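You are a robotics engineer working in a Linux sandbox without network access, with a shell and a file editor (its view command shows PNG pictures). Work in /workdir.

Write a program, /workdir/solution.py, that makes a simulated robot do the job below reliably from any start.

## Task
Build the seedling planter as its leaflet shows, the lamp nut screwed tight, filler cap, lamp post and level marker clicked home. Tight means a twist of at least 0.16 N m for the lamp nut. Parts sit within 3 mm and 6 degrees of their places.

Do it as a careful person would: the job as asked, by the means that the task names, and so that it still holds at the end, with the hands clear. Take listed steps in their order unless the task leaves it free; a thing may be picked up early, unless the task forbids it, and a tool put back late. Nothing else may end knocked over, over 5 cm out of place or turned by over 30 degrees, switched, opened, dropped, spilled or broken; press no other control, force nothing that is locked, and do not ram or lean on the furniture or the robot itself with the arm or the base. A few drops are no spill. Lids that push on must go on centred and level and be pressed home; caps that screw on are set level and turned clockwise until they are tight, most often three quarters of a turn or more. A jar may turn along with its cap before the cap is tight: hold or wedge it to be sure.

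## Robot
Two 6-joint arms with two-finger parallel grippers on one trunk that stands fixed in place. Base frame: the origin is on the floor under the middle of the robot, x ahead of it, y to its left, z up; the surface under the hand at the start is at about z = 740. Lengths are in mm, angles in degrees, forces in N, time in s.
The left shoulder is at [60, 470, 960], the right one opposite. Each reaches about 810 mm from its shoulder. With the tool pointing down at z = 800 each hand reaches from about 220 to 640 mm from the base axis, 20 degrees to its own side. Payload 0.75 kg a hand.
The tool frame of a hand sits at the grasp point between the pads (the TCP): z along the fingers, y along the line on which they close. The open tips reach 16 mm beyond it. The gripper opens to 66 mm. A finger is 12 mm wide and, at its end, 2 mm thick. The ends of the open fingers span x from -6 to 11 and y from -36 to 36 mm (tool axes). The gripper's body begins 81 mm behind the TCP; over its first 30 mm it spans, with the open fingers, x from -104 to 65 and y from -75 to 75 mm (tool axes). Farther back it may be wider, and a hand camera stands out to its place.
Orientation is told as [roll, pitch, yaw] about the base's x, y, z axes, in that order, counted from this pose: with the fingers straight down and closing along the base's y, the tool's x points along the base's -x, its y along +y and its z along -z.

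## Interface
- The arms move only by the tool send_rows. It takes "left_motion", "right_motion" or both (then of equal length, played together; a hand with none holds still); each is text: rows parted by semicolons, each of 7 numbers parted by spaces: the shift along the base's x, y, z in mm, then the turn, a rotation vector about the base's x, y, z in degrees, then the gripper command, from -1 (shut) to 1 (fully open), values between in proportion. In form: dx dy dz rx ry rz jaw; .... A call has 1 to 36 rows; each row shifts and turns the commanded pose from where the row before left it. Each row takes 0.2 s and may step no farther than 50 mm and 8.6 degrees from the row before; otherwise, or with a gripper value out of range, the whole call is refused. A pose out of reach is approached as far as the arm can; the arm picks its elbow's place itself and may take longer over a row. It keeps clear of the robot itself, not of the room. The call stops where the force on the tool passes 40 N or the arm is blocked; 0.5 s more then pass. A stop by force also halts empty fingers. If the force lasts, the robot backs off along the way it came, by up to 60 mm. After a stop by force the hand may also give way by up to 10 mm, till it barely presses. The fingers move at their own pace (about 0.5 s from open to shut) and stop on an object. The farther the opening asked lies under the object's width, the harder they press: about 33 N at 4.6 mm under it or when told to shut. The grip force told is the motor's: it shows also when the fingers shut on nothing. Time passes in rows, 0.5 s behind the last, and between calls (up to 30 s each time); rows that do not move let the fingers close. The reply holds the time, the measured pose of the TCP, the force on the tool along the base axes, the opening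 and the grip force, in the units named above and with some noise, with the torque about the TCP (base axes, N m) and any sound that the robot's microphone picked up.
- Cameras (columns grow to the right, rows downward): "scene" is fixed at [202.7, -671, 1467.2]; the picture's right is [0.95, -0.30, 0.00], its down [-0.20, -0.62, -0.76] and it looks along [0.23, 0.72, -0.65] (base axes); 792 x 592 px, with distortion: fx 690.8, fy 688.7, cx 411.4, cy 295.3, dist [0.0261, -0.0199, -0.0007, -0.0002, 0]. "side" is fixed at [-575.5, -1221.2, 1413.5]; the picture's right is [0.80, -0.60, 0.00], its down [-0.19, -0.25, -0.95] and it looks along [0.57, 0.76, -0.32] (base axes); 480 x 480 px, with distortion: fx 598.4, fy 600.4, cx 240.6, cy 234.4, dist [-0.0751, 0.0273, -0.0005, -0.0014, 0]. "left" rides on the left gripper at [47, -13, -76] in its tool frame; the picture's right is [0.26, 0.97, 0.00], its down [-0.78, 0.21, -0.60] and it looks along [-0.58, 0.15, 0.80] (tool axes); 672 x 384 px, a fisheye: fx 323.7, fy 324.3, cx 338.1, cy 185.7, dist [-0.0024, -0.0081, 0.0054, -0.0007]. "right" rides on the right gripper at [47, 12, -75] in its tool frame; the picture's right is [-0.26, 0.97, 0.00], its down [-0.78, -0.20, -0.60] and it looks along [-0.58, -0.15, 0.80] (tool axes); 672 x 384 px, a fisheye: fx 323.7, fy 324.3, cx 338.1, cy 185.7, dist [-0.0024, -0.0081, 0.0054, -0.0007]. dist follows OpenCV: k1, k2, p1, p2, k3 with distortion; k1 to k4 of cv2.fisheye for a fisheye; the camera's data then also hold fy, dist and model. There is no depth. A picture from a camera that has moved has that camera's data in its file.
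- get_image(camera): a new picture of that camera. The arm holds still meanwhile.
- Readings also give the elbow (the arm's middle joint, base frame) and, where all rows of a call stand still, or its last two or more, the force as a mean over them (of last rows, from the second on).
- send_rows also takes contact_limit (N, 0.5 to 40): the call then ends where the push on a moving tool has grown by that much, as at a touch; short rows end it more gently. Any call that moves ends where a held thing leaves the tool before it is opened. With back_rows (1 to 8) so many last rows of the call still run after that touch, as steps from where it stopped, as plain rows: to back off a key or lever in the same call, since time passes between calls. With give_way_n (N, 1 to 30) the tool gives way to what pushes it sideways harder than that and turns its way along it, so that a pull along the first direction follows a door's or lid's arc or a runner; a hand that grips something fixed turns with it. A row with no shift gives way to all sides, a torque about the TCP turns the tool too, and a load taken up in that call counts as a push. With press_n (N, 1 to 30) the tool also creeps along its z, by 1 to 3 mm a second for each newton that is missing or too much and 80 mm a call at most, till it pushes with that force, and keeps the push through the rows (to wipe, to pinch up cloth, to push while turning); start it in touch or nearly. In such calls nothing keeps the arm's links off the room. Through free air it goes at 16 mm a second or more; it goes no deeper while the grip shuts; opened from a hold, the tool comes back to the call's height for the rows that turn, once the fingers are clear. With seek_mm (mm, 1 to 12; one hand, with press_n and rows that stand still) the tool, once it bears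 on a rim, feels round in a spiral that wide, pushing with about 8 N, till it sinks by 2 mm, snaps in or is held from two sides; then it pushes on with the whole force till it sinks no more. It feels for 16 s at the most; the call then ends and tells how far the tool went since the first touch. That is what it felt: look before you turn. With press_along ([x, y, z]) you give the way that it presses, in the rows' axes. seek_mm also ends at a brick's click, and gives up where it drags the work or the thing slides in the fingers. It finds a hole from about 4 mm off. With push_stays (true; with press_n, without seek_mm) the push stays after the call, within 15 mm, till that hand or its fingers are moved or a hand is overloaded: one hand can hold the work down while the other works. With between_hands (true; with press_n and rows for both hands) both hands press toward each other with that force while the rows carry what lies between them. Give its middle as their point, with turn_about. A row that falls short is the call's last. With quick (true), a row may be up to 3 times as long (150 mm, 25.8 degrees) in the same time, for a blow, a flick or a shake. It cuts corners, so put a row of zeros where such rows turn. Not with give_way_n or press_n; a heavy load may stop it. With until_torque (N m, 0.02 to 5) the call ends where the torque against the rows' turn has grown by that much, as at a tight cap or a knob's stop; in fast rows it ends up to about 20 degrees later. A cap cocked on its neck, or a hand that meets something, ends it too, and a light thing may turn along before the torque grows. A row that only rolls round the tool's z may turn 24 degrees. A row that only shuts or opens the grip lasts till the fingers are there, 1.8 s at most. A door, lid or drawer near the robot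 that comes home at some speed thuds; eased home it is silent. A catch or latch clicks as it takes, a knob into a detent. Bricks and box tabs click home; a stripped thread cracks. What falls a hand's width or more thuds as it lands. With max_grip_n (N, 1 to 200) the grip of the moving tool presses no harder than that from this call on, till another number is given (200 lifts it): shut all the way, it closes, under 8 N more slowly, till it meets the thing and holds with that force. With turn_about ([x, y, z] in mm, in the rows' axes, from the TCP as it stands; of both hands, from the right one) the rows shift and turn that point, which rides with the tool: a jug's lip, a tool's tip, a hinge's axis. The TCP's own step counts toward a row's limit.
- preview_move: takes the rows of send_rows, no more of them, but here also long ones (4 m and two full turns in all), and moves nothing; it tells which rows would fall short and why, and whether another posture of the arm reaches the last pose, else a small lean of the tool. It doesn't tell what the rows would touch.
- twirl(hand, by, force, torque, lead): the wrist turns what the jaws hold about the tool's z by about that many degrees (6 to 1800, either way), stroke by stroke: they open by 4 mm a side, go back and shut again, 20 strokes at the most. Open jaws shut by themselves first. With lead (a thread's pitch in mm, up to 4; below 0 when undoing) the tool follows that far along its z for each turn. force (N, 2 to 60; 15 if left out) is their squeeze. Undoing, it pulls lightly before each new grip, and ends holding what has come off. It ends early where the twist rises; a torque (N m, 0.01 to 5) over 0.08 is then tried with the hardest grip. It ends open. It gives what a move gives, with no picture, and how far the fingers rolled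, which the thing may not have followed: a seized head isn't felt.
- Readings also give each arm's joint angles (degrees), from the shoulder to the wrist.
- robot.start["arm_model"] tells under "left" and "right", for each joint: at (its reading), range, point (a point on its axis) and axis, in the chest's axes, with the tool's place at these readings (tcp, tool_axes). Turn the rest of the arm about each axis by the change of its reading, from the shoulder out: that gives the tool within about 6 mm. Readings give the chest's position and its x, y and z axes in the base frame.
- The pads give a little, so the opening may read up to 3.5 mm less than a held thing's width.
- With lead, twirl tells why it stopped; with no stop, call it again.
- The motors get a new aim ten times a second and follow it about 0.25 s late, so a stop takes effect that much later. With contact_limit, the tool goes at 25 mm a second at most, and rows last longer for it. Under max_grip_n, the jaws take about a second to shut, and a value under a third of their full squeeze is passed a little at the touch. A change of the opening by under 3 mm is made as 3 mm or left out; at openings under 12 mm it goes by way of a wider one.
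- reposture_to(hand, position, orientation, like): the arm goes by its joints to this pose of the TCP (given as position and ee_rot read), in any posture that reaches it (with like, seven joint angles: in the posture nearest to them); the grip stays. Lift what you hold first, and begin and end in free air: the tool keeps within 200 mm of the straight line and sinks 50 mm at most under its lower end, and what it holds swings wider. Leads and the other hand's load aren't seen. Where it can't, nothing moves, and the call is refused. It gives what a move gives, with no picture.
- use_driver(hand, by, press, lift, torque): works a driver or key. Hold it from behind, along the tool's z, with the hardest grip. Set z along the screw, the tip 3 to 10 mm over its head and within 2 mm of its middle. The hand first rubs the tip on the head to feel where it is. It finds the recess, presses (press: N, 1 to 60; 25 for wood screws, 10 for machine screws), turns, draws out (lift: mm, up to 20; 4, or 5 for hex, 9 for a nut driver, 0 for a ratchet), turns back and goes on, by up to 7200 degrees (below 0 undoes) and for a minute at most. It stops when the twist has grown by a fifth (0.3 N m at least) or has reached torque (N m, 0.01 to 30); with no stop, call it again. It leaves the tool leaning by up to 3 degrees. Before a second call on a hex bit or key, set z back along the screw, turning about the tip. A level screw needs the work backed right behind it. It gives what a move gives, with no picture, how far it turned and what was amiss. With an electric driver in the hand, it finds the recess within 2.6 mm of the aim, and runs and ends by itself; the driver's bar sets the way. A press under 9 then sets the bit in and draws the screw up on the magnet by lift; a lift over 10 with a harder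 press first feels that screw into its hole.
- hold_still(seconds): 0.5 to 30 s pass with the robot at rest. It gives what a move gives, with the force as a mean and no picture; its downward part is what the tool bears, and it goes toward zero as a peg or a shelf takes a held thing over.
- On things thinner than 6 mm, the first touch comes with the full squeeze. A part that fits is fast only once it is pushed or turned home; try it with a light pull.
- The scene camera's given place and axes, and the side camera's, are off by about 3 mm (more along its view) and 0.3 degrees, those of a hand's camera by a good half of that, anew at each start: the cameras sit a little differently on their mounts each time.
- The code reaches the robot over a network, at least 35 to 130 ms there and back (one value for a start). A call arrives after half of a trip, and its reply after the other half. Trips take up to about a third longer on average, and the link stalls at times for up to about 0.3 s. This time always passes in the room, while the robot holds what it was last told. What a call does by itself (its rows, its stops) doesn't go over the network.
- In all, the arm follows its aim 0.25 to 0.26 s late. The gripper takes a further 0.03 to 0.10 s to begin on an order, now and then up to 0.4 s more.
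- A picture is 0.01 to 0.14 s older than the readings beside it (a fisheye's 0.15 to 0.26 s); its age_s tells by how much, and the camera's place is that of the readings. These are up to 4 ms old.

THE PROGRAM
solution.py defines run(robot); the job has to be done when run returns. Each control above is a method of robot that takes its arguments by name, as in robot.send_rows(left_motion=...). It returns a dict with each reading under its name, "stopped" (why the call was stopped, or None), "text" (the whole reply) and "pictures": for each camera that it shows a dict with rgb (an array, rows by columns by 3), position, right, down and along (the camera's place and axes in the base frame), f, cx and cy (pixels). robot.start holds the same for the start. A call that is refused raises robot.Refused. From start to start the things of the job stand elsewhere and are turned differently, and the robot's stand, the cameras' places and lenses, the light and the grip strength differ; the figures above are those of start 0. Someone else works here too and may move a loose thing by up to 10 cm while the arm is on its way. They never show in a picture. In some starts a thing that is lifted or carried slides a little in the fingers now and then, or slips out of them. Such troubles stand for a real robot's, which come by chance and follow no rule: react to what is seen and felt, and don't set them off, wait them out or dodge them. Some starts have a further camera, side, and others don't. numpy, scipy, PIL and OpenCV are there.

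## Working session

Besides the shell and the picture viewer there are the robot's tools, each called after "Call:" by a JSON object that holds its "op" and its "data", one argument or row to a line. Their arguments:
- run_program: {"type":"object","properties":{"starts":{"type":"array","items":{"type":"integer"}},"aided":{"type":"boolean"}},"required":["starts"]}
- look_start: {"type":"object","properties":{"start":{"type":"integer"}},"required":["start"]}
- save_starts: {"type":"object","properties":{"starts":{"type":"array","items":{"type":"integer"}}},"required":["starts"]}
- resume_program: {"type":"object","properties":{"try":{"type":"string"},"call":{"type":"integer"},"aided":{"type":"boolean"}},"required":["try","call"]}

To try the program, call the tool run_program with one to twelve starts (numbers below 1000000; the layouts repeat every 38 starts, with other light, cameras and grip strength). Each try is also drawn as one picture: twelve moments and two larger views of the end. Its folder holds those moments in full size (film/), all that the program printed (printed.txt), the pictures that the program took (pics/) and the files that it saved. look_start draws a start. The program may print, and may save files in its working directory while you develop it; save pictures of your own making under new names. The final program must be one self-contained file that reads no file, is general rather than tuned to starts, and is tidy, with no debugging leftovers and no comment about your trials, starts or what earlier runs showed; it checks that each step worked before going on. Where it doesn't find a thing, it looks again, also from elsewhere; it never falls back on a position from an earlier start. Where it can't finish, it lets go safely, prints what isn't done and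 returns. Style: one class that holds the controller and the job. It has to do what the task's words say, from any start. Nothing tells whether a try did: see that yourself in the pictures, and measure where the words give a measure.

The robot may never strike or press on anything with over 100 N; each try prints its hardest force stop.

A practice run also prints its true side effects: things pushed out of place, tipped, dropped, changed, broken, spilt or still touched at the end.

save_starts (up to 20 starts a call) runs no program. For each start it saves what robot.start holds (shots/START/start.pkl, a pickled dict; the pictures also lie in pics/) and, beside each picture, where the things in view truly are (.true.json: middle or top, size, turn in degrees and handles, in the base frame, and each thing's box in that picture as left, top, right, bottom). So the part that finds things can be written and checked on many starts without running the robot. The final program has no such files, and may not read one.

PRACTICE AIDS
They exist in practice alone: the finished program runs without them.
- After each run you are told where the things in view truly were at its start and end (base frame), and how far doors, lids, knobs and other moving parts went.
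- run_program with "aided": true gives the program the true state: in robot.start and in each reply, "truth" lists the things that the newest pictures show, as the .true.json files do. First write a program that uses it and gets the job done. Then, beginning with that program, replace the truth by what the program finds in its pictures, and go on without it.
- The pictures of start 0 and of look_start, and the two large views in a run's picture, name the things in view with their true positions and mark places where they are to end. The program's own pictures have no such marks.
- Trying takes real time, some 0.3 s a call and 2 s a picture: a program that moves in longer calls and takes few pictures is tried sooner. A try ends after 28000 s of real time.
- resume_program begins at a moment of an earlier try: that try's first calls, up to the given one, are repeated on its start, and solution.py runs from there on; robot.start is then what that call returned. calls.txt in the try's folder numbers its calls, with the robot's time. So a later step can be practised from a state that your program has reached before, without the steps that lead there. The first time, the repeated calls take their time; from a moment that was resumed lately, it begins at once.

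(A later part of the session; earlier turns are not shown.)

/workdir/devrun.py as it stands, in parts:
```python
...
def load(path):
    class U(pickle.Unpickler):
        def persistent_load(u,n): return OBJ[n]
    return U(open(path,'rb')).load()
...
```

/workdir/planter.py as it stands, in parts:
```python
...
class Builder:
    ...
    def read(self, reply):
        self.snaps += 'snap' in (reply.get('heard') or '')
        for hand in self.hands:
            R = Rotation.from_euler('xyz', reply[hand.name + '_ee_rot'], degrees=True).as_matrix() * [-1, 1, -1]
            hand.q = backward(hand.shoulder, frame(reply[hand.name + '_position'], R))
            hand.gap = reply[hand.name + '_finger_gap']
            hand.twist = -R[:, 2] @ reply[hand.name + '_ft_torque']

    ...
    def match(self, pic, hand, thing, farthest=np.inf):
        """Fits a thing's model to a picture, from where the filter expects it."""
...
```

View /workdir/v/a.png

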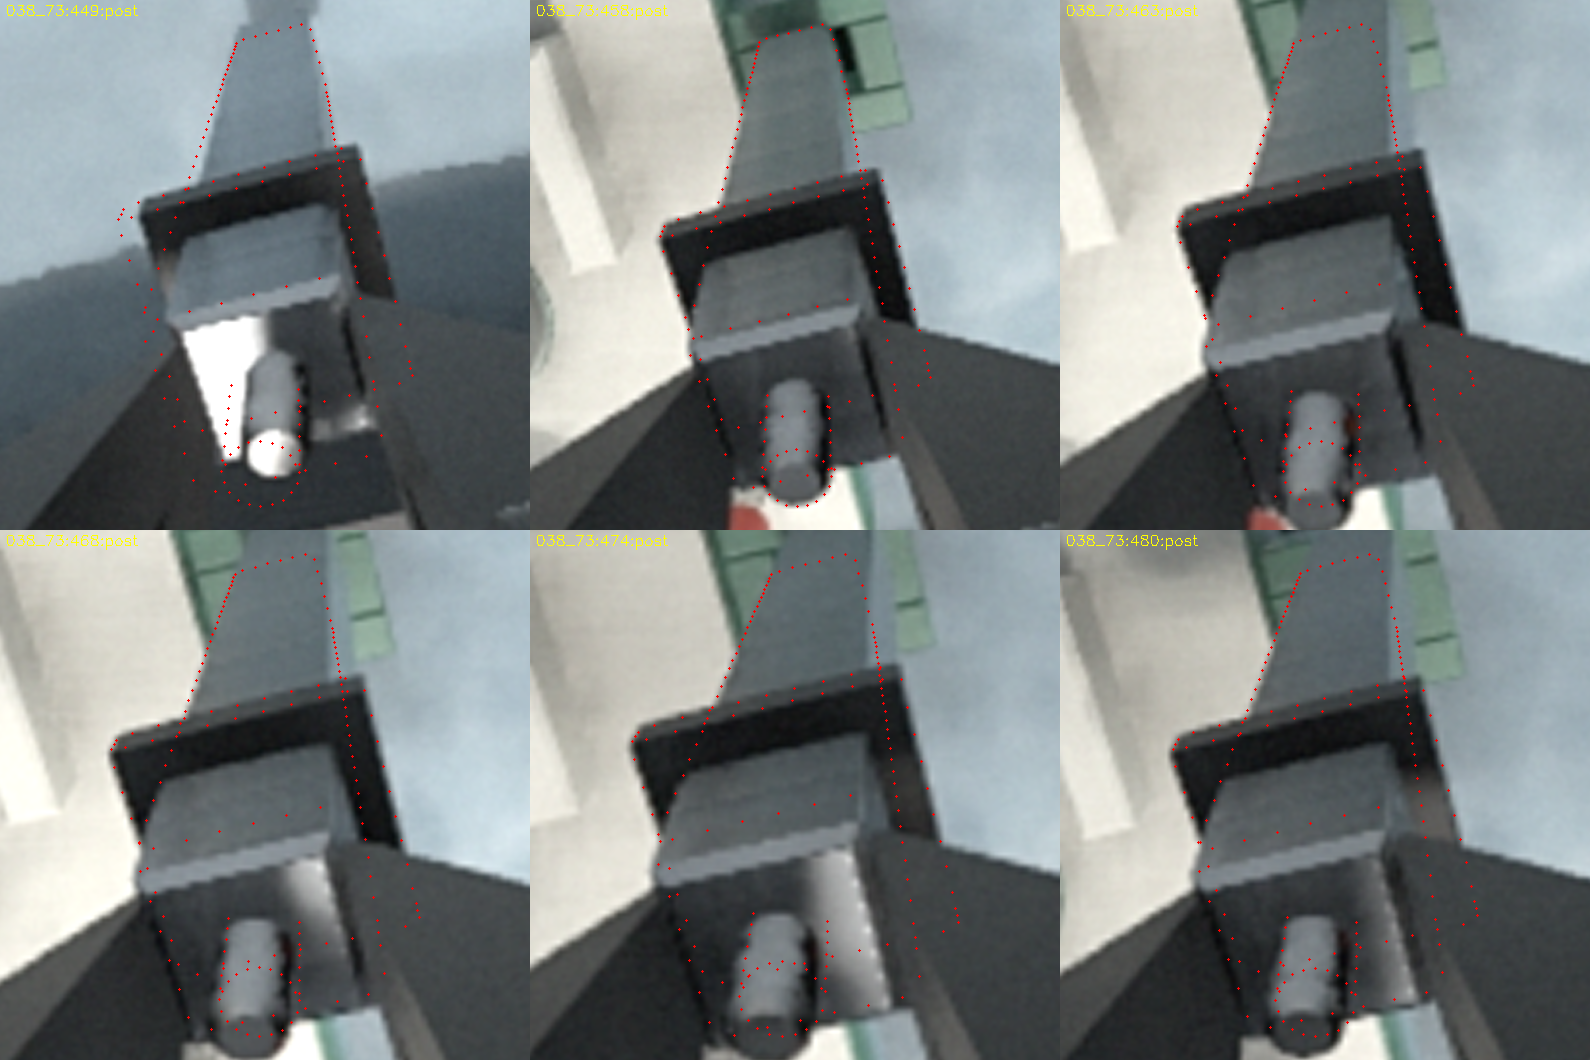

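```bash
cd /workdir && python - <<'E'
import re,glob,os,pickle
for run in sorted(glob.glob('runs/03[2-8]*')):
    f=run+'/dev.txt' if os.path.exists(run+'/dev.txt') else run+'/printed.txt'
    L=open(f).read().split('\n');log=None
    for i,l in enumerate(L):
        if 'slipped out' in l and l.startswith('Trouble'):
            j=max(k for k in range(i) if re.match(r'#\d+  grip 0',L[k]));g=int(re.match(r'#(\d+)',L[j])[1])
            n=max(int(m[1]) for m in (re.match(r' *#(\d+)',x) for x in L[j:i]) if m)
            log=log or {e['n']:e for e in pickle.load(open(run+'/log.pkl','rb'))}
            k=next(k for k in range(g+1,g+60) if log[k]['name']=='send_rows' and min(log[k]['r']['left_finger_gap'],log[k]['r']['right_finger_gap'])<2)
            h='left' if 'left_motion' in log[k]['kw'] else 'right'
            print(run[5:],l[9:],'calls after grip',k-g,'t %.1f'%(log[k]['r']['time_s']-log[g]['r']['time_s']),'from',log[g]['r'][h+'_position'],'at',log[k]['r'][h+'_position'])
E
```

```text
032_start41 the post slipped out. calls after grip 1 t 2.1 from [391.9, -301.7, 759.3] at [392.5, -300.7, 797.2]
033_start58 the pump slipped out. calls after grip 3 t 4.6 from [433.9, 142.1, 768.9] at [256.5, 159.2, 800.8]
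033_start58 the head slipped out. calls after grip 1 t 2.1 from [488.7, -269.0, 760.1] at [488.8, -269.0, 781.5]
033_start58 the nut slipped out. calls after grip 10 t 15.2 from [385.2, -220.4, 758.8] at [395.3, -67.7, 972.8]
033_start66 the pump slipped out. calls after grip 3 t 4.9 from [270.6, 159.8, 767.0] at [277.0, 156.7, 956.3]
033_start66 the nut slipped out. calls after grip 10 t 14.5 from [424.9, -211.3, 762.7] at [398.7, -40.9, 973.5]
035_start38 the deck slipped out. calls after grip 3 t 4.5 from [506.8, 407.4, 771.4] at [512.6, 378.7, 890.6]
037_start42 the head slipped out. calls after grip 3 t 5.1 from [509.6, -272.7, 762.2] at [509.0, -270.2, 1007.0]
037_start64 the post slipped out. calls after grip 1 t 2.5 from [266.2, -307.3, 912.4] at [266.3, -308.7, 950.0]
037_start65 the head slipped out. calls after grip 3 t 4.8 from [508.0, -225.9, 763.0] at [506.6, -225.3, 917.8]
038_start59 the pump slipped out. calls after grip 3 t 4.7 from [270.2, 154.4, 773.4] at [274.8, 142.4, 946.1]
038_start59 the pump slipped out. calls after grip 1 t 2.4 from [388.6, 119.8, 781.9] at [386.2, 120.4, 825.2]
038_start59 the head slipped out. calls after grip 3 t 4.3 from [516.6, -279.8, 760.9] at [518.7, -279.7, 877.9]
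038_start76 the head slipped out. calls after grip 3 t 4.5 from [526.5, -195.1, 759.2] at [528.9, -198.3, 885.1]
```

```bash
cd /workdir && wc -l src/*.py planter.py
```

```text
   248 src/1_geo.py
   284 src/2_eye.py
   245 src/3_models.py
   440 src/4_class.py
   171 src/5_plan.py
   497 src/6_job.py
  1885 planter.py
  3770 total
```

```bash
cd /workdir && cat src/1_geo.py src/2_eye.py
```

```text
"""Builds the seedling planter with two soft arms and their hand cameras.

Models of the parts are fitted to the edges in the hand cameras' pictures. One Kalman filter holds the
parts' poses and the errors of the arms' readings. The arms are driven in joint space, ahead of their
friction. Lengths are in mm; angles are in radians, but yaw and tilt are in degrees.
"""
import itertools
import math
from types import SimpleNamespace as Bag

import cv2
import numpy as np
from scipy.linalg import block_diag
from scipy.spatial.transform import Rotation

TABLE = 740.0
DEGREE = math.pi / 180
UP = np.array([0.0, 0.0, 1.0])
QUADRANTS = np.array([(-1, -1), (-1, 1), (1, -1), (1, 1)])


# ---------------------------------------------------------------- poses

def skew(v):
    return np.array([[0, -v[2], v[1]], [v[2], 0, -v[0]], [-v[1], v[0], 0]])


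def turn(v):
    """Rotation matrix of a rotation vector."""
    return cv2.Rodrigues(np.array(v, float))[0]


def frame(p=(0, 0, 0), R=None):
    T = np.eye(4)
    T[:3, 3] = p
    if R is not None:
        T[:3, :3] = R
    return T


def upright(x, y, z=TABLE, yaw=0.0):
    return frame((x, y, z), turn((0, 0, yaw * DEGREE)))


def nudge(v):
    """The pose of a shift and a rotation vector."""
    return frame(v[:3], turn(v[3:]))


def inverse(T):
    return frame(-T[:3, :3].T @ T[:3, 3], T[:3, :3].T)


def difference(A, B):
    """The nudge that leads from pose A to pose B, in A's axes."""
    T = inverse(A) @ B
    return np.r_[T[:3, 3], Rotation.from_matrix(T[:3, :3]).as_rotvec()]


def adjoint(T):
    """Carries a small nudge from T's frame to its parent's."""
    A = np.zeros((6, 6))
    A[:3, :3] = A[3:, 3:] = T[:3, :3]
    A[:3, 3:] = skew(T[:3, 3]) @ T[:3, :3]
    return A


def apply(T, P):
    return np.asarray(P, float) @ T[:3, :3].T + T[:3, 3]


def norm(v):
    return np.linalg.norm(v, axis=-1)


def unit(v):
    return v / (norm(v)[..., None] + 1e-12)


def yaw_of(T):
    return math.atan2(T[1, 0], T[0, 0]) / DEGREE


def lean_of(T):
    """The angle between a pose's z and its parent's, in degrees."""
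    return math.acos(np.clip(T[2, 2], -1, 1)) / DEGREE


def wrap(angle, period=360.0):
    return (angle + period / 2) % period - period / 2


def pointing(yaw, tilt):
    """The tool's orientation, its fingers swung from straight down toward yaw by tilt."""
    return frame(R=turn((0, 0, yaw * DEGREE)) @ turn((0, (180 - tilt) * DEGREE, 0)))


# ---------------------------------------------------------------- shapes

# Per colour: log brightness, log red/blue and log greenness, each against the table top; then their spreads.
COLOURS = ['table', 'white', 'black', 'brown', 'blue', 'red', 'green', 'clear', 'wood', 'steel']
TINTS = np.array([(-0.1, 0, 0), (0.25, 0.24, -0.015), (-1.15, 0.08, -0.01), (-0.8, 0.6, -0.01), (-0.4, -0.85, 0.07),
                  (-0.4, 1.25, -0.45), (-0.3, -0.03, 0.19), (-0.05, 0.11, 0.012), (-0.2, 0.9, 0.05),
                  (-0.15, 0.08, -0.01)])
SPREADS = np.array([(0.3, 0.032, 0.018), (0.3, 0.05, 0.022), (0.35, 0.09, 0.05), (0.35, 0.15, 0.045), (0.35, 0.3, 0.08),
                    (0.4, 0.35, 0.2), (0.4, 0.08, 0.07), (0.25, 0.035, 0.02), (0.35, 0.2, 0.06), (0.3, 0.04, 0.02)])
STEEL = COLOURS.index('steel')
TO_TINT = np.array([(1 / 3, 1 / 3, 1 / 3), (1, 0, -1), (-0.5, 1, -0.5)], np.float32)


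def lathe(colour, profile, at=(0, 0), core=(0, 0)):
    """A body, or with colour None a hollow: a rising profile of (radius, height, bevel) swept round a rectangle."""
    profile = np.array([(*row, 0)[:3] for row in profile], float)
    at, core = np.array(at, float), np.array(core, float)
    half = core + profile[:, 0].max()
    return Bag(colour=colour, profile=profile, at=at, core=core,
               lo=np.r_[at - half, profile[0, 1]], hi=np.r_[at + half, profile[-1, 1]])


def rod(colour, radius, z, at=(0, 0), bevel=0.0):
    return lathe(colour, [(radius, z[0]), (radius, z[1], bevel)], at)


def block(colour, half, z, at=(0, 0), bevel=0.0):
    corner = max(bevel, 0.2)
    return lathe(colour, [(corner, z[0], bevel), (corner, z[1], bevel)], at, np.subtract(half, corner))


def filled(parts, P):
    """For each point the number (from 1) of the part that it lies in, else 0."""
    out = np.zeros(P.shape[:-1], int)
    x, y, z = P[..., 0], P[..., 1], P[..., 2]
    for i, part in enumerate(parts):
        lo, hi = part.lo, part.hi
        hit = (z > lo[2]) & (z < hi[2]) & (x > lo[0]) & (x < hi[0]) & (y > lo[1]) & (y < hi[1])
        off = np.maximum(abs(np.c_[x[hit], y[hit]] - part.at) - part.core, 0)
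        hit[hit] = np.hypot(*off.T) < np.interp(z[hit], part.profile[:, 1], part.profile[:, 0])
        out[hit] = i + 1 if part.colour else 0
    return out


def distance(parts, P):
    """About how far each point lies outside the parts; hollows are open upward."""
    out = np.full(len(P), np.inf)
    for part in parts:
        off = abs(P[:, :2] - part.at) - part.core
        side = np.hypot(*np.maximum(off, 0).T) + np.minimum(off.max(1), 0) - part.profile[:, 0].max()
        below = part.lo[2] - P[:, 2]
        if part.colour:
            end = np.maximum(below, P[:, 2] - part.hi[2])
            out = np.minimum(out, np.hypot(np.maximum(side, 0), np.maximum(end, 0)) + np.clip(side, end, None).clip(None, 0))
        else:
            out = np.maximum(out, -np.maximum(side, below))
    return out


def ring(part, radius):
    """Points round a part at that radius from its core, and their outward directions."""
    t = np.linspace(0, 2 * np.pi, int(np.clip(radius * 4.5, 20, 44)) * (radius > 2.5), endpoint=False) + 0.05
    out = [np.c_[np.cos(t), np.sin(t)]]
    points = [np.sign(out[0]) * part.core]
    for a, b in ((0, 1), (1, 0)):
        n = int(min(part.core[b] / 1.2, 12 + part.core[b] / 5))
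        along = np.outer((np.arange(n) * 2 + 1 - n) / max(n, 1), np.eye(2)[b] * part.core)
        for side in (-1, 1):
            out.append(np.tile(np.eye(2)[a] * side, (n, 1)))
            points.append(out[-1] * part.core + along)
    out = np.vstack(out)
    return part.at + np.vstack(points) + radius * out, out


def shape(*parts, bulk=()):
    """A thing's model: its parts, those of their edges that lie on its surface, and their flanks; bulk is only kept clear of."""
    edges, flanks = [], []
    for i, part in enumerate(parts):
        rz = part.profile[:, :2]
        steps = np.diff(np.vstack([[-1, rz[0, 1]], rz, [-1, rz[-1, 1]]]), axis=0)
        faces = unit(np.c_[steps[:, 1], -steps[:, 0]])
        for k, (radius, z, bevel) in enumerate(part.profile):
            P, out = ring(part, radius)
            one = np.ones((len(P), 1))
            if faces[k] @ faces[k + 1] < 0.9:
                edges.append(np.c_[P, z * one, out * faces[k, 0], one * faces[k, 1],
                                   out * faces[k + 1, 0], one * faces[k + 1, 1], bevel * one])
            if k and part.colour and steps[k, 1] > 4:
                free = rz[k - 1, 1] + part.profile[k - 1, 2], z - bevel
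                n = int(min((free[1] - free[0]) / 2.2, 30)) + 1
                for height in np.linspace(*free, 2 * n + 1)[1::2]:
                    for corner in np.unique(QUADRANTS * np.sign(part.core), axis=0):
                        flanks.append([*(part.at + corner * part.core), np.interp(height, rz[:, 1], rz[:, 0]), height,
                                       *faces[k], *corner, i])
    E = np.vstack(edges)
    around = QUADRANTS[:, :1] * E[:, None, 3:6] + QUADRANTS[:, 1:] * E[:, None, 6:9]
    inside = filled(parts, E[:, None, :3] + 0.3 * around)
    colours = np.array([0] + [COLOURS.index(p.colour or 'table') for p in parts])
    count = (inside > 0).sum(1)
    seam = (count == 3) & np.array([len(set(c)) > 2 for c in colours[inside]])
    keep = (count == 1) | seam
    E, inside, seam = E[keep], inside[keep], seam[keep]
    signs = np.where(seam[:, None], QUADRANTS[inside.argmin(1)], -QUADRANTS[inside.argmax(1)])
    lo, hi = np.min([p.lo for p in parts], 0), np.max([p.hi for p in parts], 0)
    return Bag(parts=parts, solids=(*parts, *bulk), colours=colours, lo=lo, hi=hi, middle=(lo + hi) / 2, size=norm(hi - lo) / 2,
               P=E[:, :3], n1=E[:, 3:6] * signs[:, :1], n2=E[:, 6:9] * signs[:, 1:], bevel=E[:, 9] * ~seam, seam=seam,
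               part=inside.max(1), flanks=np.tile(flanks, (2, 1)))


def obstacle(model, pose):
    return model, inverse(pose), apply(pose, model.middle)


def contour(model, eye):
    """The model's edges as seen from eye (in its own frame), hidden ones included."""
    view = unit(eye - model.P)
    a, b = (model.n1 * view).sum(1), (model.n2 * view).sum(1)
    outline = (a * b < 0) & ~model.seam
    across = unit(np.cross(np.cross(model.n1, model.n2), view))
    middle = unit(model.n1 + model.n2)
    across *= np.where((across * middle).sum(1) < 0, -1, 1)[:, None]
    bulge = np.where(outline[:, None], across, middle)
    P = model.P + model.bevel[:, None] * (bulge - model.n1 - model.n2)
    x, y, r, z, nr, nz, cx, cy, part = model.flanks.T
    cos = (r + nz / nr * (z - eye[2])) / (np.hypot(eye[0] - x, eye[1] - y) + 1e-6)
    t = np.arctan2(eye[1] - y, eye[0] - x) + np.arccos(np.clip(cos, -1, 1)) * np.repeat([-1, 1], len(x) // 2)
    c, s = np.cos(t), np.sin(t)
    normal = np.c_[nr * c, nr * s, nz]
    crease = (np.minimum(a, b) > 0.06) & (model.bevel < 1.6)
    return Bag(P=np.vstack([P, np.c_[x + r * c, y + r * s, z]]), across=np.vstack([across, normal]),
               lift=np.vstack([0.6 * bulge + 0.5 * model.bevel[:, None] * middle, 0.6 * normal]),
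               outline=np.r_[outline, np.ones(len(x), bool)], part=np.r_[model.part, part.astype(int) + 1],
               seen=np.r_[outline | crease, (abs(cos) < 0.97) & (c * cx >= 0) & (s * cy >= 0)])


def pierced(model, A, B):
    """For the lines from the points A to B: the first part of the model that each meets (from 1), else 0."""
    d = B - A + 1e-9
    t0, t1 = (model.lo - A) / d, (model.hi - A) / d
    near = np.clip(np.minimum(t0, t1).max(1), 0, 1)
    far = np.clip(np.maximum(t0, t1).min(1), 0, 1)
    hit = np.flatnonzero(far > near)
    out = np.zeros(len(A), int)
    if len(hit):
        n = int(np.clip(model.size, 20, 56))
        t = near[hit, None] + (far - near)[hit, None] * ((np.arange(n) + 0.5) / n) ** 1.3
        inside = filled(model.parts, A[hit, None] + t[..., None] * d[hit, None])
        out[hit] = inside[np.arange(len(hit)), (inside > 0).argmax(1)]
    return out


# ---------------------------------------------------------------- pictures

MOUNT = frame((47.23, -12.4, -75.65), Rotation.from_matrix(
    [[0.256, -0.7758, -0.5767], [0.9667, 0.2054, 0.1527], [0, -0.5966, 0.8025]]).as_matrix())
MOUNTS = {'left': MOUNT, 'right': np.diag([1, -1, 1, 1.0]) @ MOUNT @ np.diag([-1, 1, 1, 1.0])}
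# A finger in the tool's frame, y counted outward from its pad: two convex hulls, and three sharp edges.
FINGER_HULLS = [np.array([(-1.2, 0, 16), (9, 0, 16.3), (-1.2, 2.4, 16), (8.5, 2.4, 16), (-28, 7.5, -60), (22, 6, -47),
                          (21.5, 26, -45), (-28, 26, -60), (22, 6, -66), (22, 26, -66)]),
                np.array([(x, y, z) for y in (4.5, 25.5)
                          for x, z in ((22, -43), (29, -46), (32, -51), (31, -57), (24, -61), (22, -72), (0, -66))])]
FINGER_EDGES = [((-2.39, 0.32, 12.6), (-20.83, 5.38, -39), 30), ((9.28, 3.83, 12.5), (16.47, 18.31, -22.5), 24),
                ((7.8, 0.13, 16.23), (1.2, 0, 15.97), 8)]


def project(pic, P):
    """Pixels of points given in the fisheye camera's frame."""
    k = pic.dist
    r = np.hypot(P[..., 0], P[..., 1]) + 1e-9
    t = np.minimum(np.arctan2(r, P[..., 2]), 1.6)
    t2 = t * t
    bent = t * (1 + t2 * (k[0] + t2 * (k[1] + t2 * (k[2] + t2 * k[3]))))
    return P[..., :2] * (bent / r)[..., None] * pic.focal + pic.centre


def rays(pic, uv):
    """Unit rays of pixels, in the camera's frame."""
    m = (uv - pic.centre) / pic.focal
    for _ in range(3):
        t = norm(m)[:, None] + 1e-9
        P = np.c_[m * np.sin(t) / t, np.cos(t)]
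        m = m + (uv - project(pic, P)) / pic.focal
    return P


def pixels(pic, uv):
    """Rows and columns of the nearest pixels."""
    height, width = pic.free.shape
    return (uv[..., 1] + 0.5).astype(int).clip(0, height - 1), (uv[..., 0] + 0.5).astype(int).clip(0, width - 1)


def picture(data, mount, gap):
    """A hand camera's reply, with the pixels that neither the fingers nor the lens's rim hide."""
    rgb = np.asarray(data['rgb']) + np.float32(3)
    pic = Bag(rgb=rgb, focal=np.array([data['f'], data['fy']]), centre=np.array([data['cx'], data['cy']]),
              dist=np.array(data['dist']))
    rows, columns = np.indices(rgb.shape[:2])
    mask = (np.hypot(columns - pic.centre[0], rows - pic.centre[1]) > 345).astype(np.uint8)
    mask[[0, -1]] = mask[:, [0, -1]] = 1
    t = np.linspace(0, 1, 7)[:, None, None, None]
    for side in (1, -1):
        for hull in FINGER_HULLS:
            P = apply(inverse(mount), (hull + [0, gap / 2, 0]) * [1, side, 1])
            lines = project(pic, P[:, None] + t * (P - P[:, None])).round().astype(np.int32)
            for a, b, c in itertools.combinations(range(len(P)), 3):
                cv2.fillPoly(mask, [np.vstack([lines[:, a, b], lines[:, b, c], lines[:, c, a]])], 1)
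    pic.free = cv2.dilate(mask, np.ones((7, 7), np.uint8)) == 0
    return pic


def table_colour(pic, about, reach):
    """Log brightness, redness and greenness of the lit table top, sought within reach of about; None if little is seen."""
    tint = np.log(cv2.GaussianBlur(pic.rgb, (0, 0), 1.5)[pic.free][::3]) @ TO_TINT.T
    tint = tint[(abs(tint[:, 1:] - about[1:]) < reach).all(1) & (tint[:, 0] > 3.9)]
    if len(tint) < 2500:
        return None
    counts, bins = np.histogram(tint[:, 1], 110, (-0.8, 0.3))
    tint = tint[abs(tint[:, 1] - bins[np.convolve(counts, np.ones(5), 'same').argmax()] - 0.005) < 0.04]
    return np.median(tint[tint[:, 0] >= np.median(tint[:, 0])], 0) if len(tint) else None


def develop(pic, table):
    """Adds the picture's colours, balanced on the table top, and each pixel's chance of being each colour."""
    rgb = pic.rgb / np.float32(np.exp(np.linalg.solve(TO_TINT, table)))
    pic.linear = cv2.GaussianBlur(rgb, (0, 0), 0.7) @ TO_TINT.T
    tint = cv2.split(np.log(cv2.GaussianBlur(rgb, (0, 0), 1.1)) @ TO_TINT.T)
    odds = np.zeros((len(COLOURS), *pic.free.shape), np.float32)
    for i in range(STEEL):
        miss = sum(((layer - float(m)) / float(s)) ** 2 for layer, m, s in zip(tint, TINTS[i], SPREADS[i]))
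        odds[i] = 1 / float(SPREADS[i].prod()) / np.square(np.square(1 + miss / 10) * (1 + miss / 10))
    pic.chance = odds / (odds.sum(0) + 0.5)
    pic.chance[STEEL] = pic.chance[COLOURS.index('white')] + pic.chance[COLOURS.index('clear')]


def visible_edges(pic, model, pose, others=()):
    """The seen edges of a model at pose (camera's frame) and the colours on both sides; others are (model, pose)."""
    eye = inverse(pose)[:3, 3]
    c = contour(model, eye)
    uv = project(pic, apply(pose, c.P))
    start = c.P + c.lift
    bare = np.flatnonzero(c.seen)
    bare = bare[pierced(model, start[bare], eye) == 0]
    i = bare[pic.free[pixels(pic, uv[bare])]]
    end = start + 300 * unit(c.P - eye)
    behind = np.zeros(len(start), int)
    for other, place in others:
        there = inverse(place) @ pose
        i = i[pierced(other, apply(there, start[i]), apply(there, eye)) == 0]
        hit = other.colours[pierced(other, apply(there, start[i]), apply(there, end[i]))]
        behind[i] = np.where(hit > 0, hit, behind[i])
    hit = model.colours[pierced(model, start[i], end[i])]
    inner, outer = model.colours[c.part[i]], np.where(hit > 0, hit, behind[i])
    return placed(pic, pose, Bag(P=c.P[i], across=c.across[i], inner=inner, outer=outer, outline=c.outline[i],
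                                 border=c.outline[i] & (inner != outer), share=len(i) / max(len(bare), 1)))


def placed(pic, pose, edges):
    """Gives edges their pixels and normals at pose, and how far each moves along its normal with a nudge of the pose."""
    P, across = apply(pose, edges.P), edges.across @ pose[:3, :3].T
    edges.uv = project(pic, P)
    slope = (project(pic, P[:, None] + 0.01 * np.eye(3)) - edges.uv[:, None]) / 0.01
    along = np.einsum('nij,ni->nj', slope, np.cross(across, P))
    normal = unit(np.c_[-along[:, 1], along[:, 0]])
    edges.normal = normal * np.sign(np.einsum('nij,ni,nj->n', slope, across, normal))[:, None]
    moves = np.einsum('nij,nj->ni', slope, edges.normal) @ pose[:3, :3]
    edges.moves = np.c_[moves, np.cross(edges.P, moves)]
    return edges


def find_edges(pic, edges, reach):
    """How far along its normal each edge truly lies (pixels), and how clear it is (0 to 1)."""
    steps = np.arange(-reach - 1.5, reach + 1.6, 0.5)
    side = np.c_[-edges.normal[:, 1], edges.normal[:, 0]][:, None]
    spots = edges.uv[:, None] + steps[:, None] * edges.normal[:, None]
    line = sum(cv2.remap(pic.linear, (spots + k * side).astype(np.float32), None, cv2.INTER_LINEAR,
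                         borderMode=cv2.BORDER_REPLICATE) for k in (-1.2, 0, 1.2)) / 3
    drop = line[:, :-4] - line[:, 4:]
    light = np.exp(TINTS[:, :1])
    colours = np.c_[light, light * TINTS[:, 1:]]
    key = unit((colours[edges.inner] - colours[edges.outer]) * [0.12, 0.6, 1]) * [0.3, 0.8, 1]
    plain = ~edges.border | (edges.inner == STEEL)
    # Among other parts the shade washes colours out, so there the step in brightness counts by itself too.
    shaded = 0.2 * drop[..., 0] * np.sign(key[:, :1]) * (edges.outer[:, None] > 0)
    strength = np.where(plain[:, None], 0.25 * abs(drop[..., 0]), np.maximum((drop * key[:, None]).sum(2), shaded))
    a, b, c = strength[:, :-2], strength[:, 1:-1], strength[:, 2:]
    score = ((b >= a) & (b > c)) * np.clip(b, 0, 0.06) * np.exp(-0.5 * (steps[3:-3] / (0.6 * reach)) ** 2)
    rows, best = np.arange(len(score)), score.argmax(1)
    a, b, c = a[rows, best], b[rows, best], c[rows, best]
    offset = steps[3:-3][best] + 0.25 * np.clip((a - c) / (a - 2 * b + c - 1e-9), -1, 1)
    return offset, (score[rows, best] > 0) * np.clip((b - 0.008) / 0.04, 0, 1) * np.where(plain, 0.5, 1)


def contrast(pic, edges, chosen, shifts, depth):
    """For each shift (pixels): how well the chosen edges part their own colour from the rest, from -1 to 1."""
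    i = np.flatnonzero(chosen & (edges.inner != STEEL))
    i = i[::len(i) // 90 + 1]
    inside, outside = (pixels(pic, edges.uv[i] + shifts[:, None] + k * depth * edges.normal[i]) for k in (-1, 1))
    step = pic.chance[(edges.inner[i], *inside)] - pic.chance[(edges.inner[i], *outside)]
    return (step * pic.free[inside] * pic.free[outside]).sum(1) / max(len(i), 1)


def fit(pic, model, pose, spread, others, farthest):
    """Fits a model to the picture from pose (camera's frame), whose nudge has the covariance spread, within farthest pixels.

    Gives the pose found, what the picture alone tells about a nudge of it, and how well it fits; None if out of view.
    """
    edges = visible_edges(pic, model, pose, others)
    if edges.border.sum() < 10:
        return None
    doubt = min(3 * np.sqrt(((edges.moves @ spread) * edges.moves).sum(1).max()), farthest)
    move = np.zeros(6)
    if doubt > 4:
        steps = np.linspace(-1, 1, 2 * int(min(doubt, 18)) + 1) * min(doubt, 70)
        shifts = np.stack(np.meshgrid(steps, steps), -1).reshape(-1, 2)
        score = contrast(pic, edges, edges.border, shifts, 1 + steps[1] - steps[0]) - 0.15 * (norm(shifts) / doubt) ** 2
        weighted = edges.moves.T * 5 / len(edges.P)
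        move = spread @ np.linalg.solve(np.eye(6) + weighted @ edges.moves @ spread,
                                        weighted @ edges.normal @ shifts[score.argmax()])
    first = min(doubt, 4 + 40 * model.size / norm(apply(pose, model.middle)), 14)
    for k, reach in enumerate([r for r in (14, 10, 7, 5) if r <= first] + [4, 3, 2, 2]):
        found = pose @ nudge(move)
        if doubt > 4 and (k == 0 or reach == 3):
            edges = visible_edges(pic, model, found, others)
            if edges.border.sum() < 10:
                return None
        offset, clear = find_edges(pic, placed(pic, found, edges), reach)
        weight = clear / (1 + (3 * offset / reach) ** 2) ** 2 / max(0.5, reach / 3) ** 2
        # The last column lets the whole outline swell, as blur and errors of the model make it seem to.
        swell = edges.outline * (0.25 + 0.1 * norm(edges.moves[:, :3]))
        moves = np.c_[edges.moves, swell]
        sums = (moves.T * weight) @ np.c_[moves, offset]
        sums = sums[:6] - np.outer(sums[:6, 6], sums[6]) / (sums[6, 6] + 1)
        weights, pull = sums[:, :6], sums[:, 7]
        move = spread @ np.linalg.solve(np.eye(6) + weights @ spread, pull + weights @ move)
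    close = (abs(offset) < 0.8 + 0.25 * norm(edges.moves[:, :3])) & (clear > 0.1)
    # Borders in the shade of other parts may not show, so those against the table can vouch for the fit alone.
    score, support, parting = max((close[chosen].mean() + max(parting, 0) / 2, close[chosen].mean(), parting)
                                  for chosen in (edges.border, edges.border & (edges.outer == 0))
                                  if chosen.sum() >= min(20, edges.border.sum())
                                  for parting in contrast(pic, edges, chosen, np.zeros((1, 2)), 2.5))
    return Bag(pose=found, weights=weights, pull=pull, edges=edges, count=edges.border.sum(), share=edges.share,
               support=support, contrast=parting, score=score, hits=(close & (abs(offset) < 1)).sum(), doubt=doubt)


def fit_mount(pic, mount, gap):
    """The camera's true pose on the tool, from the open fingers' edges in its picture."""
    P = np.vstack([np.linspace(a, b, n) for a, b, n in FINGER_EDGES])
    along = np.vstack([np.tile(np.subtract(b, a), (n, 1)) for a, b, n in FINGER_EDGES])
    P, along, out = (np.vstack([v, v * [1, -1, 1]]) for v in (P + [0, gap / 2, 0], along, P - [4, 2, 0]))
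    across = np.cross(along, P - mount[:3, 3])
    black = np.full(len(P), COLOURS.index('black'))
    edges = Bag(P=P, across=unit(across * (across * out).sum(1)[:, None]), inner=black, outer=0 * black, border=black > 0)
    prior = np.diag(np.array([1.5, 1.5, 1.8, 0.002, 0.002, 0.002]) ** -2.0)
    move = np.zeros(6)
    for reach in (16, 14, 10, 6, 4, 3, 2, 2):
        found = mount @ nudge(move)
        offset, clear = find_edges(pic, placed(pic, inverse(found), edges), reach)
        moves = -edges.moves @ adjoint(found)
        weighted = moves.T * clear / (1 + (2 * offset / reach) ** 2) ** 2 / max(0.7, reach / 4) ** 2
        move = move + np.linalg.solve(weighted @ moves + prior, weighted @ offset - prior @ move)
    return mount @ nudge(move)


def silhouette(pic, model, pose):
    """About the pixels that a model covers at pose (camera's frame), with a margin."""
    covered, uv = np.zeros(pic.free.shape, np.uint8), project(pic, apply(pose, model.P)).astype(np.int32)
    for part in np.unique(model.part):
        cv2.fillConvexPoly(covered, cv2.convexHull(uv[model.part == part]), 1)
    return cv2.dilate(covered, np.ones((5, 5), np.uint8)) > 0


def grain(pic):
    """The direction of the edge at each pixel, as a doubled angle, so that it is the same in any light."""
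    level = np.log(cv2.GaussianBlur(pic.rgb, (0, 0), 1.2) + np.float32(8))
    slope = cv2.Sobel(level, -1, 1, 0) + 1j * cv2.Sobel(level, -1, 0, 1)
    doubled = (slope * slope).sum(2) / ((abs(slope) ** 2).sum(2) + 0.15)
    return np.dstack([doubled.real, doubled.imag]).astype(np.float32)


def unmoved(before, now):
    """Whether a patch of an earlier picture's grain fits the present grain best where it was."""
    fits = cv2.matchTemplate(np.pad(now, ((12, 12), (12, 12), (0, 0))), before, cv2.TM_CCORR)
    return fits[11:14, 11:14].max() >= max(fits.max(), 0.35 * (before ** 2).sum())


def patches(pic, camera, chance, height, cell, swell):
    """The likely pixels, cast onto a level plane: the middles of the cells of each connected patch."""
    rows, columns = np.nonzero(cv2.blur(chance, (3, 3))[::2, ::2] > 0.55)
    sight = rays(pic, 2.0 * np.c_[columns, rows]) @ camera[:3, :3].T
    sight = sight[sight[:, 2] < -0.3]
    spots = camera[:2, 3] + sight[:, :2] * ((height - camera[2, 3]) / sight[:, 2:])
    grid = np.zeros((np.ptp(WORK_AREA, axis=0) // cell + 1).astype(int), np.uint8)
    grid[tuple(((spots[within(spots, WORK_AREA)] - WORK_AREA[0]) // cell).astype(int).T)] = 1
    count, labels = cv2.connectedComponents(cv2.dilate(grid, np.ones((2 * swell + 1,) * 2, np.uint8)))
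    return [(np.argwhere(labels == k) + 0.5) * cell + WORK_AREA[0] for k in range(1, count)
            if 0.15 < grid[labels == k].sum() / 100]


def guesses(pic, camera, model, rests, unknown):
    """Poses on the table, the likeliest first, at which the model's outline would bound its colours among unknown.

    They start from its first part, unless that is upright steel, which mirrors the table.
    """
    first = 1 + (model.colours[1] == STEEL and lean_of(rests[0]) < 1)
    body = model.parts[first - 1]
    seed, size = (body.lo + body.hi) / 2, norm(body.hi - body.lo) / 2
    cell = np.clip(min(size / 10, (body.hi - body.lo)[0] / 4), 2, 9)
    own = pic.chance[np.unique(model.colours)[1:]].sum(0)
    found = []
    for spots in patches(pic, camera, pic.chance[model.colours[first]] * unknown, apply(rests[0], seed)[2], cell, 2):
        spots = spots[::len(spots) // 900 + 1]
        for rest in rests:
            shifts = np.c_[spots - apply(rest, seed)[:2], np.zeros(len(spots))]
            eye = apply(inverse(rest), camera[:3, 3] - np.median(shifts, 0))
            c = contour(model, eye)
            i = np.flatnonzero(c.outline & c.seen & ((model.colours[c.part] != STEEL) | (c.part == first)))
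            i = i[::len(i) // 90 + 1]
            start, sight = c.P[i] + c.lift[i], 300 * unit(c.P[i] - eye)
            i = i[pierced(model, start, start - sight) + pierced(model, start, start + sight) == 0]
            inside, outside = (pixels(pic, project(pic, apply(inverse(camera), shifts[:, None] + apply(rest, P))))
                               for P in (c.P[i] - cell * c.across[i], c.P[i] + cell * c.across[i]))
            step = np.where(pic.free[inside] & pic.free[outside], own[inside] * unknown[inside] - own[outside], 0.15)
            score = step.sum(1) / max(len(i), 1)
            found += [(score[k], frame(shifts[k]) @ rest) for k in np.argsort(-score)[:40] if score[k] > 0.3]
    poses = []
    for _, pose in sorted(found, key=lambda entry: -entry[0]):
        if all(norm(apply(pose, seed) - apply(p, seed)) > size or np.trace(p[:3, :3].T @ pose[:3, :3]) < 0.9 for p in poses):
            poses.append(pose)
    return poses[:6]


def within(P, area):
    return ((P[..., :2] > area[0]) & (P[..., :2] < area[1])).all(-1)
```

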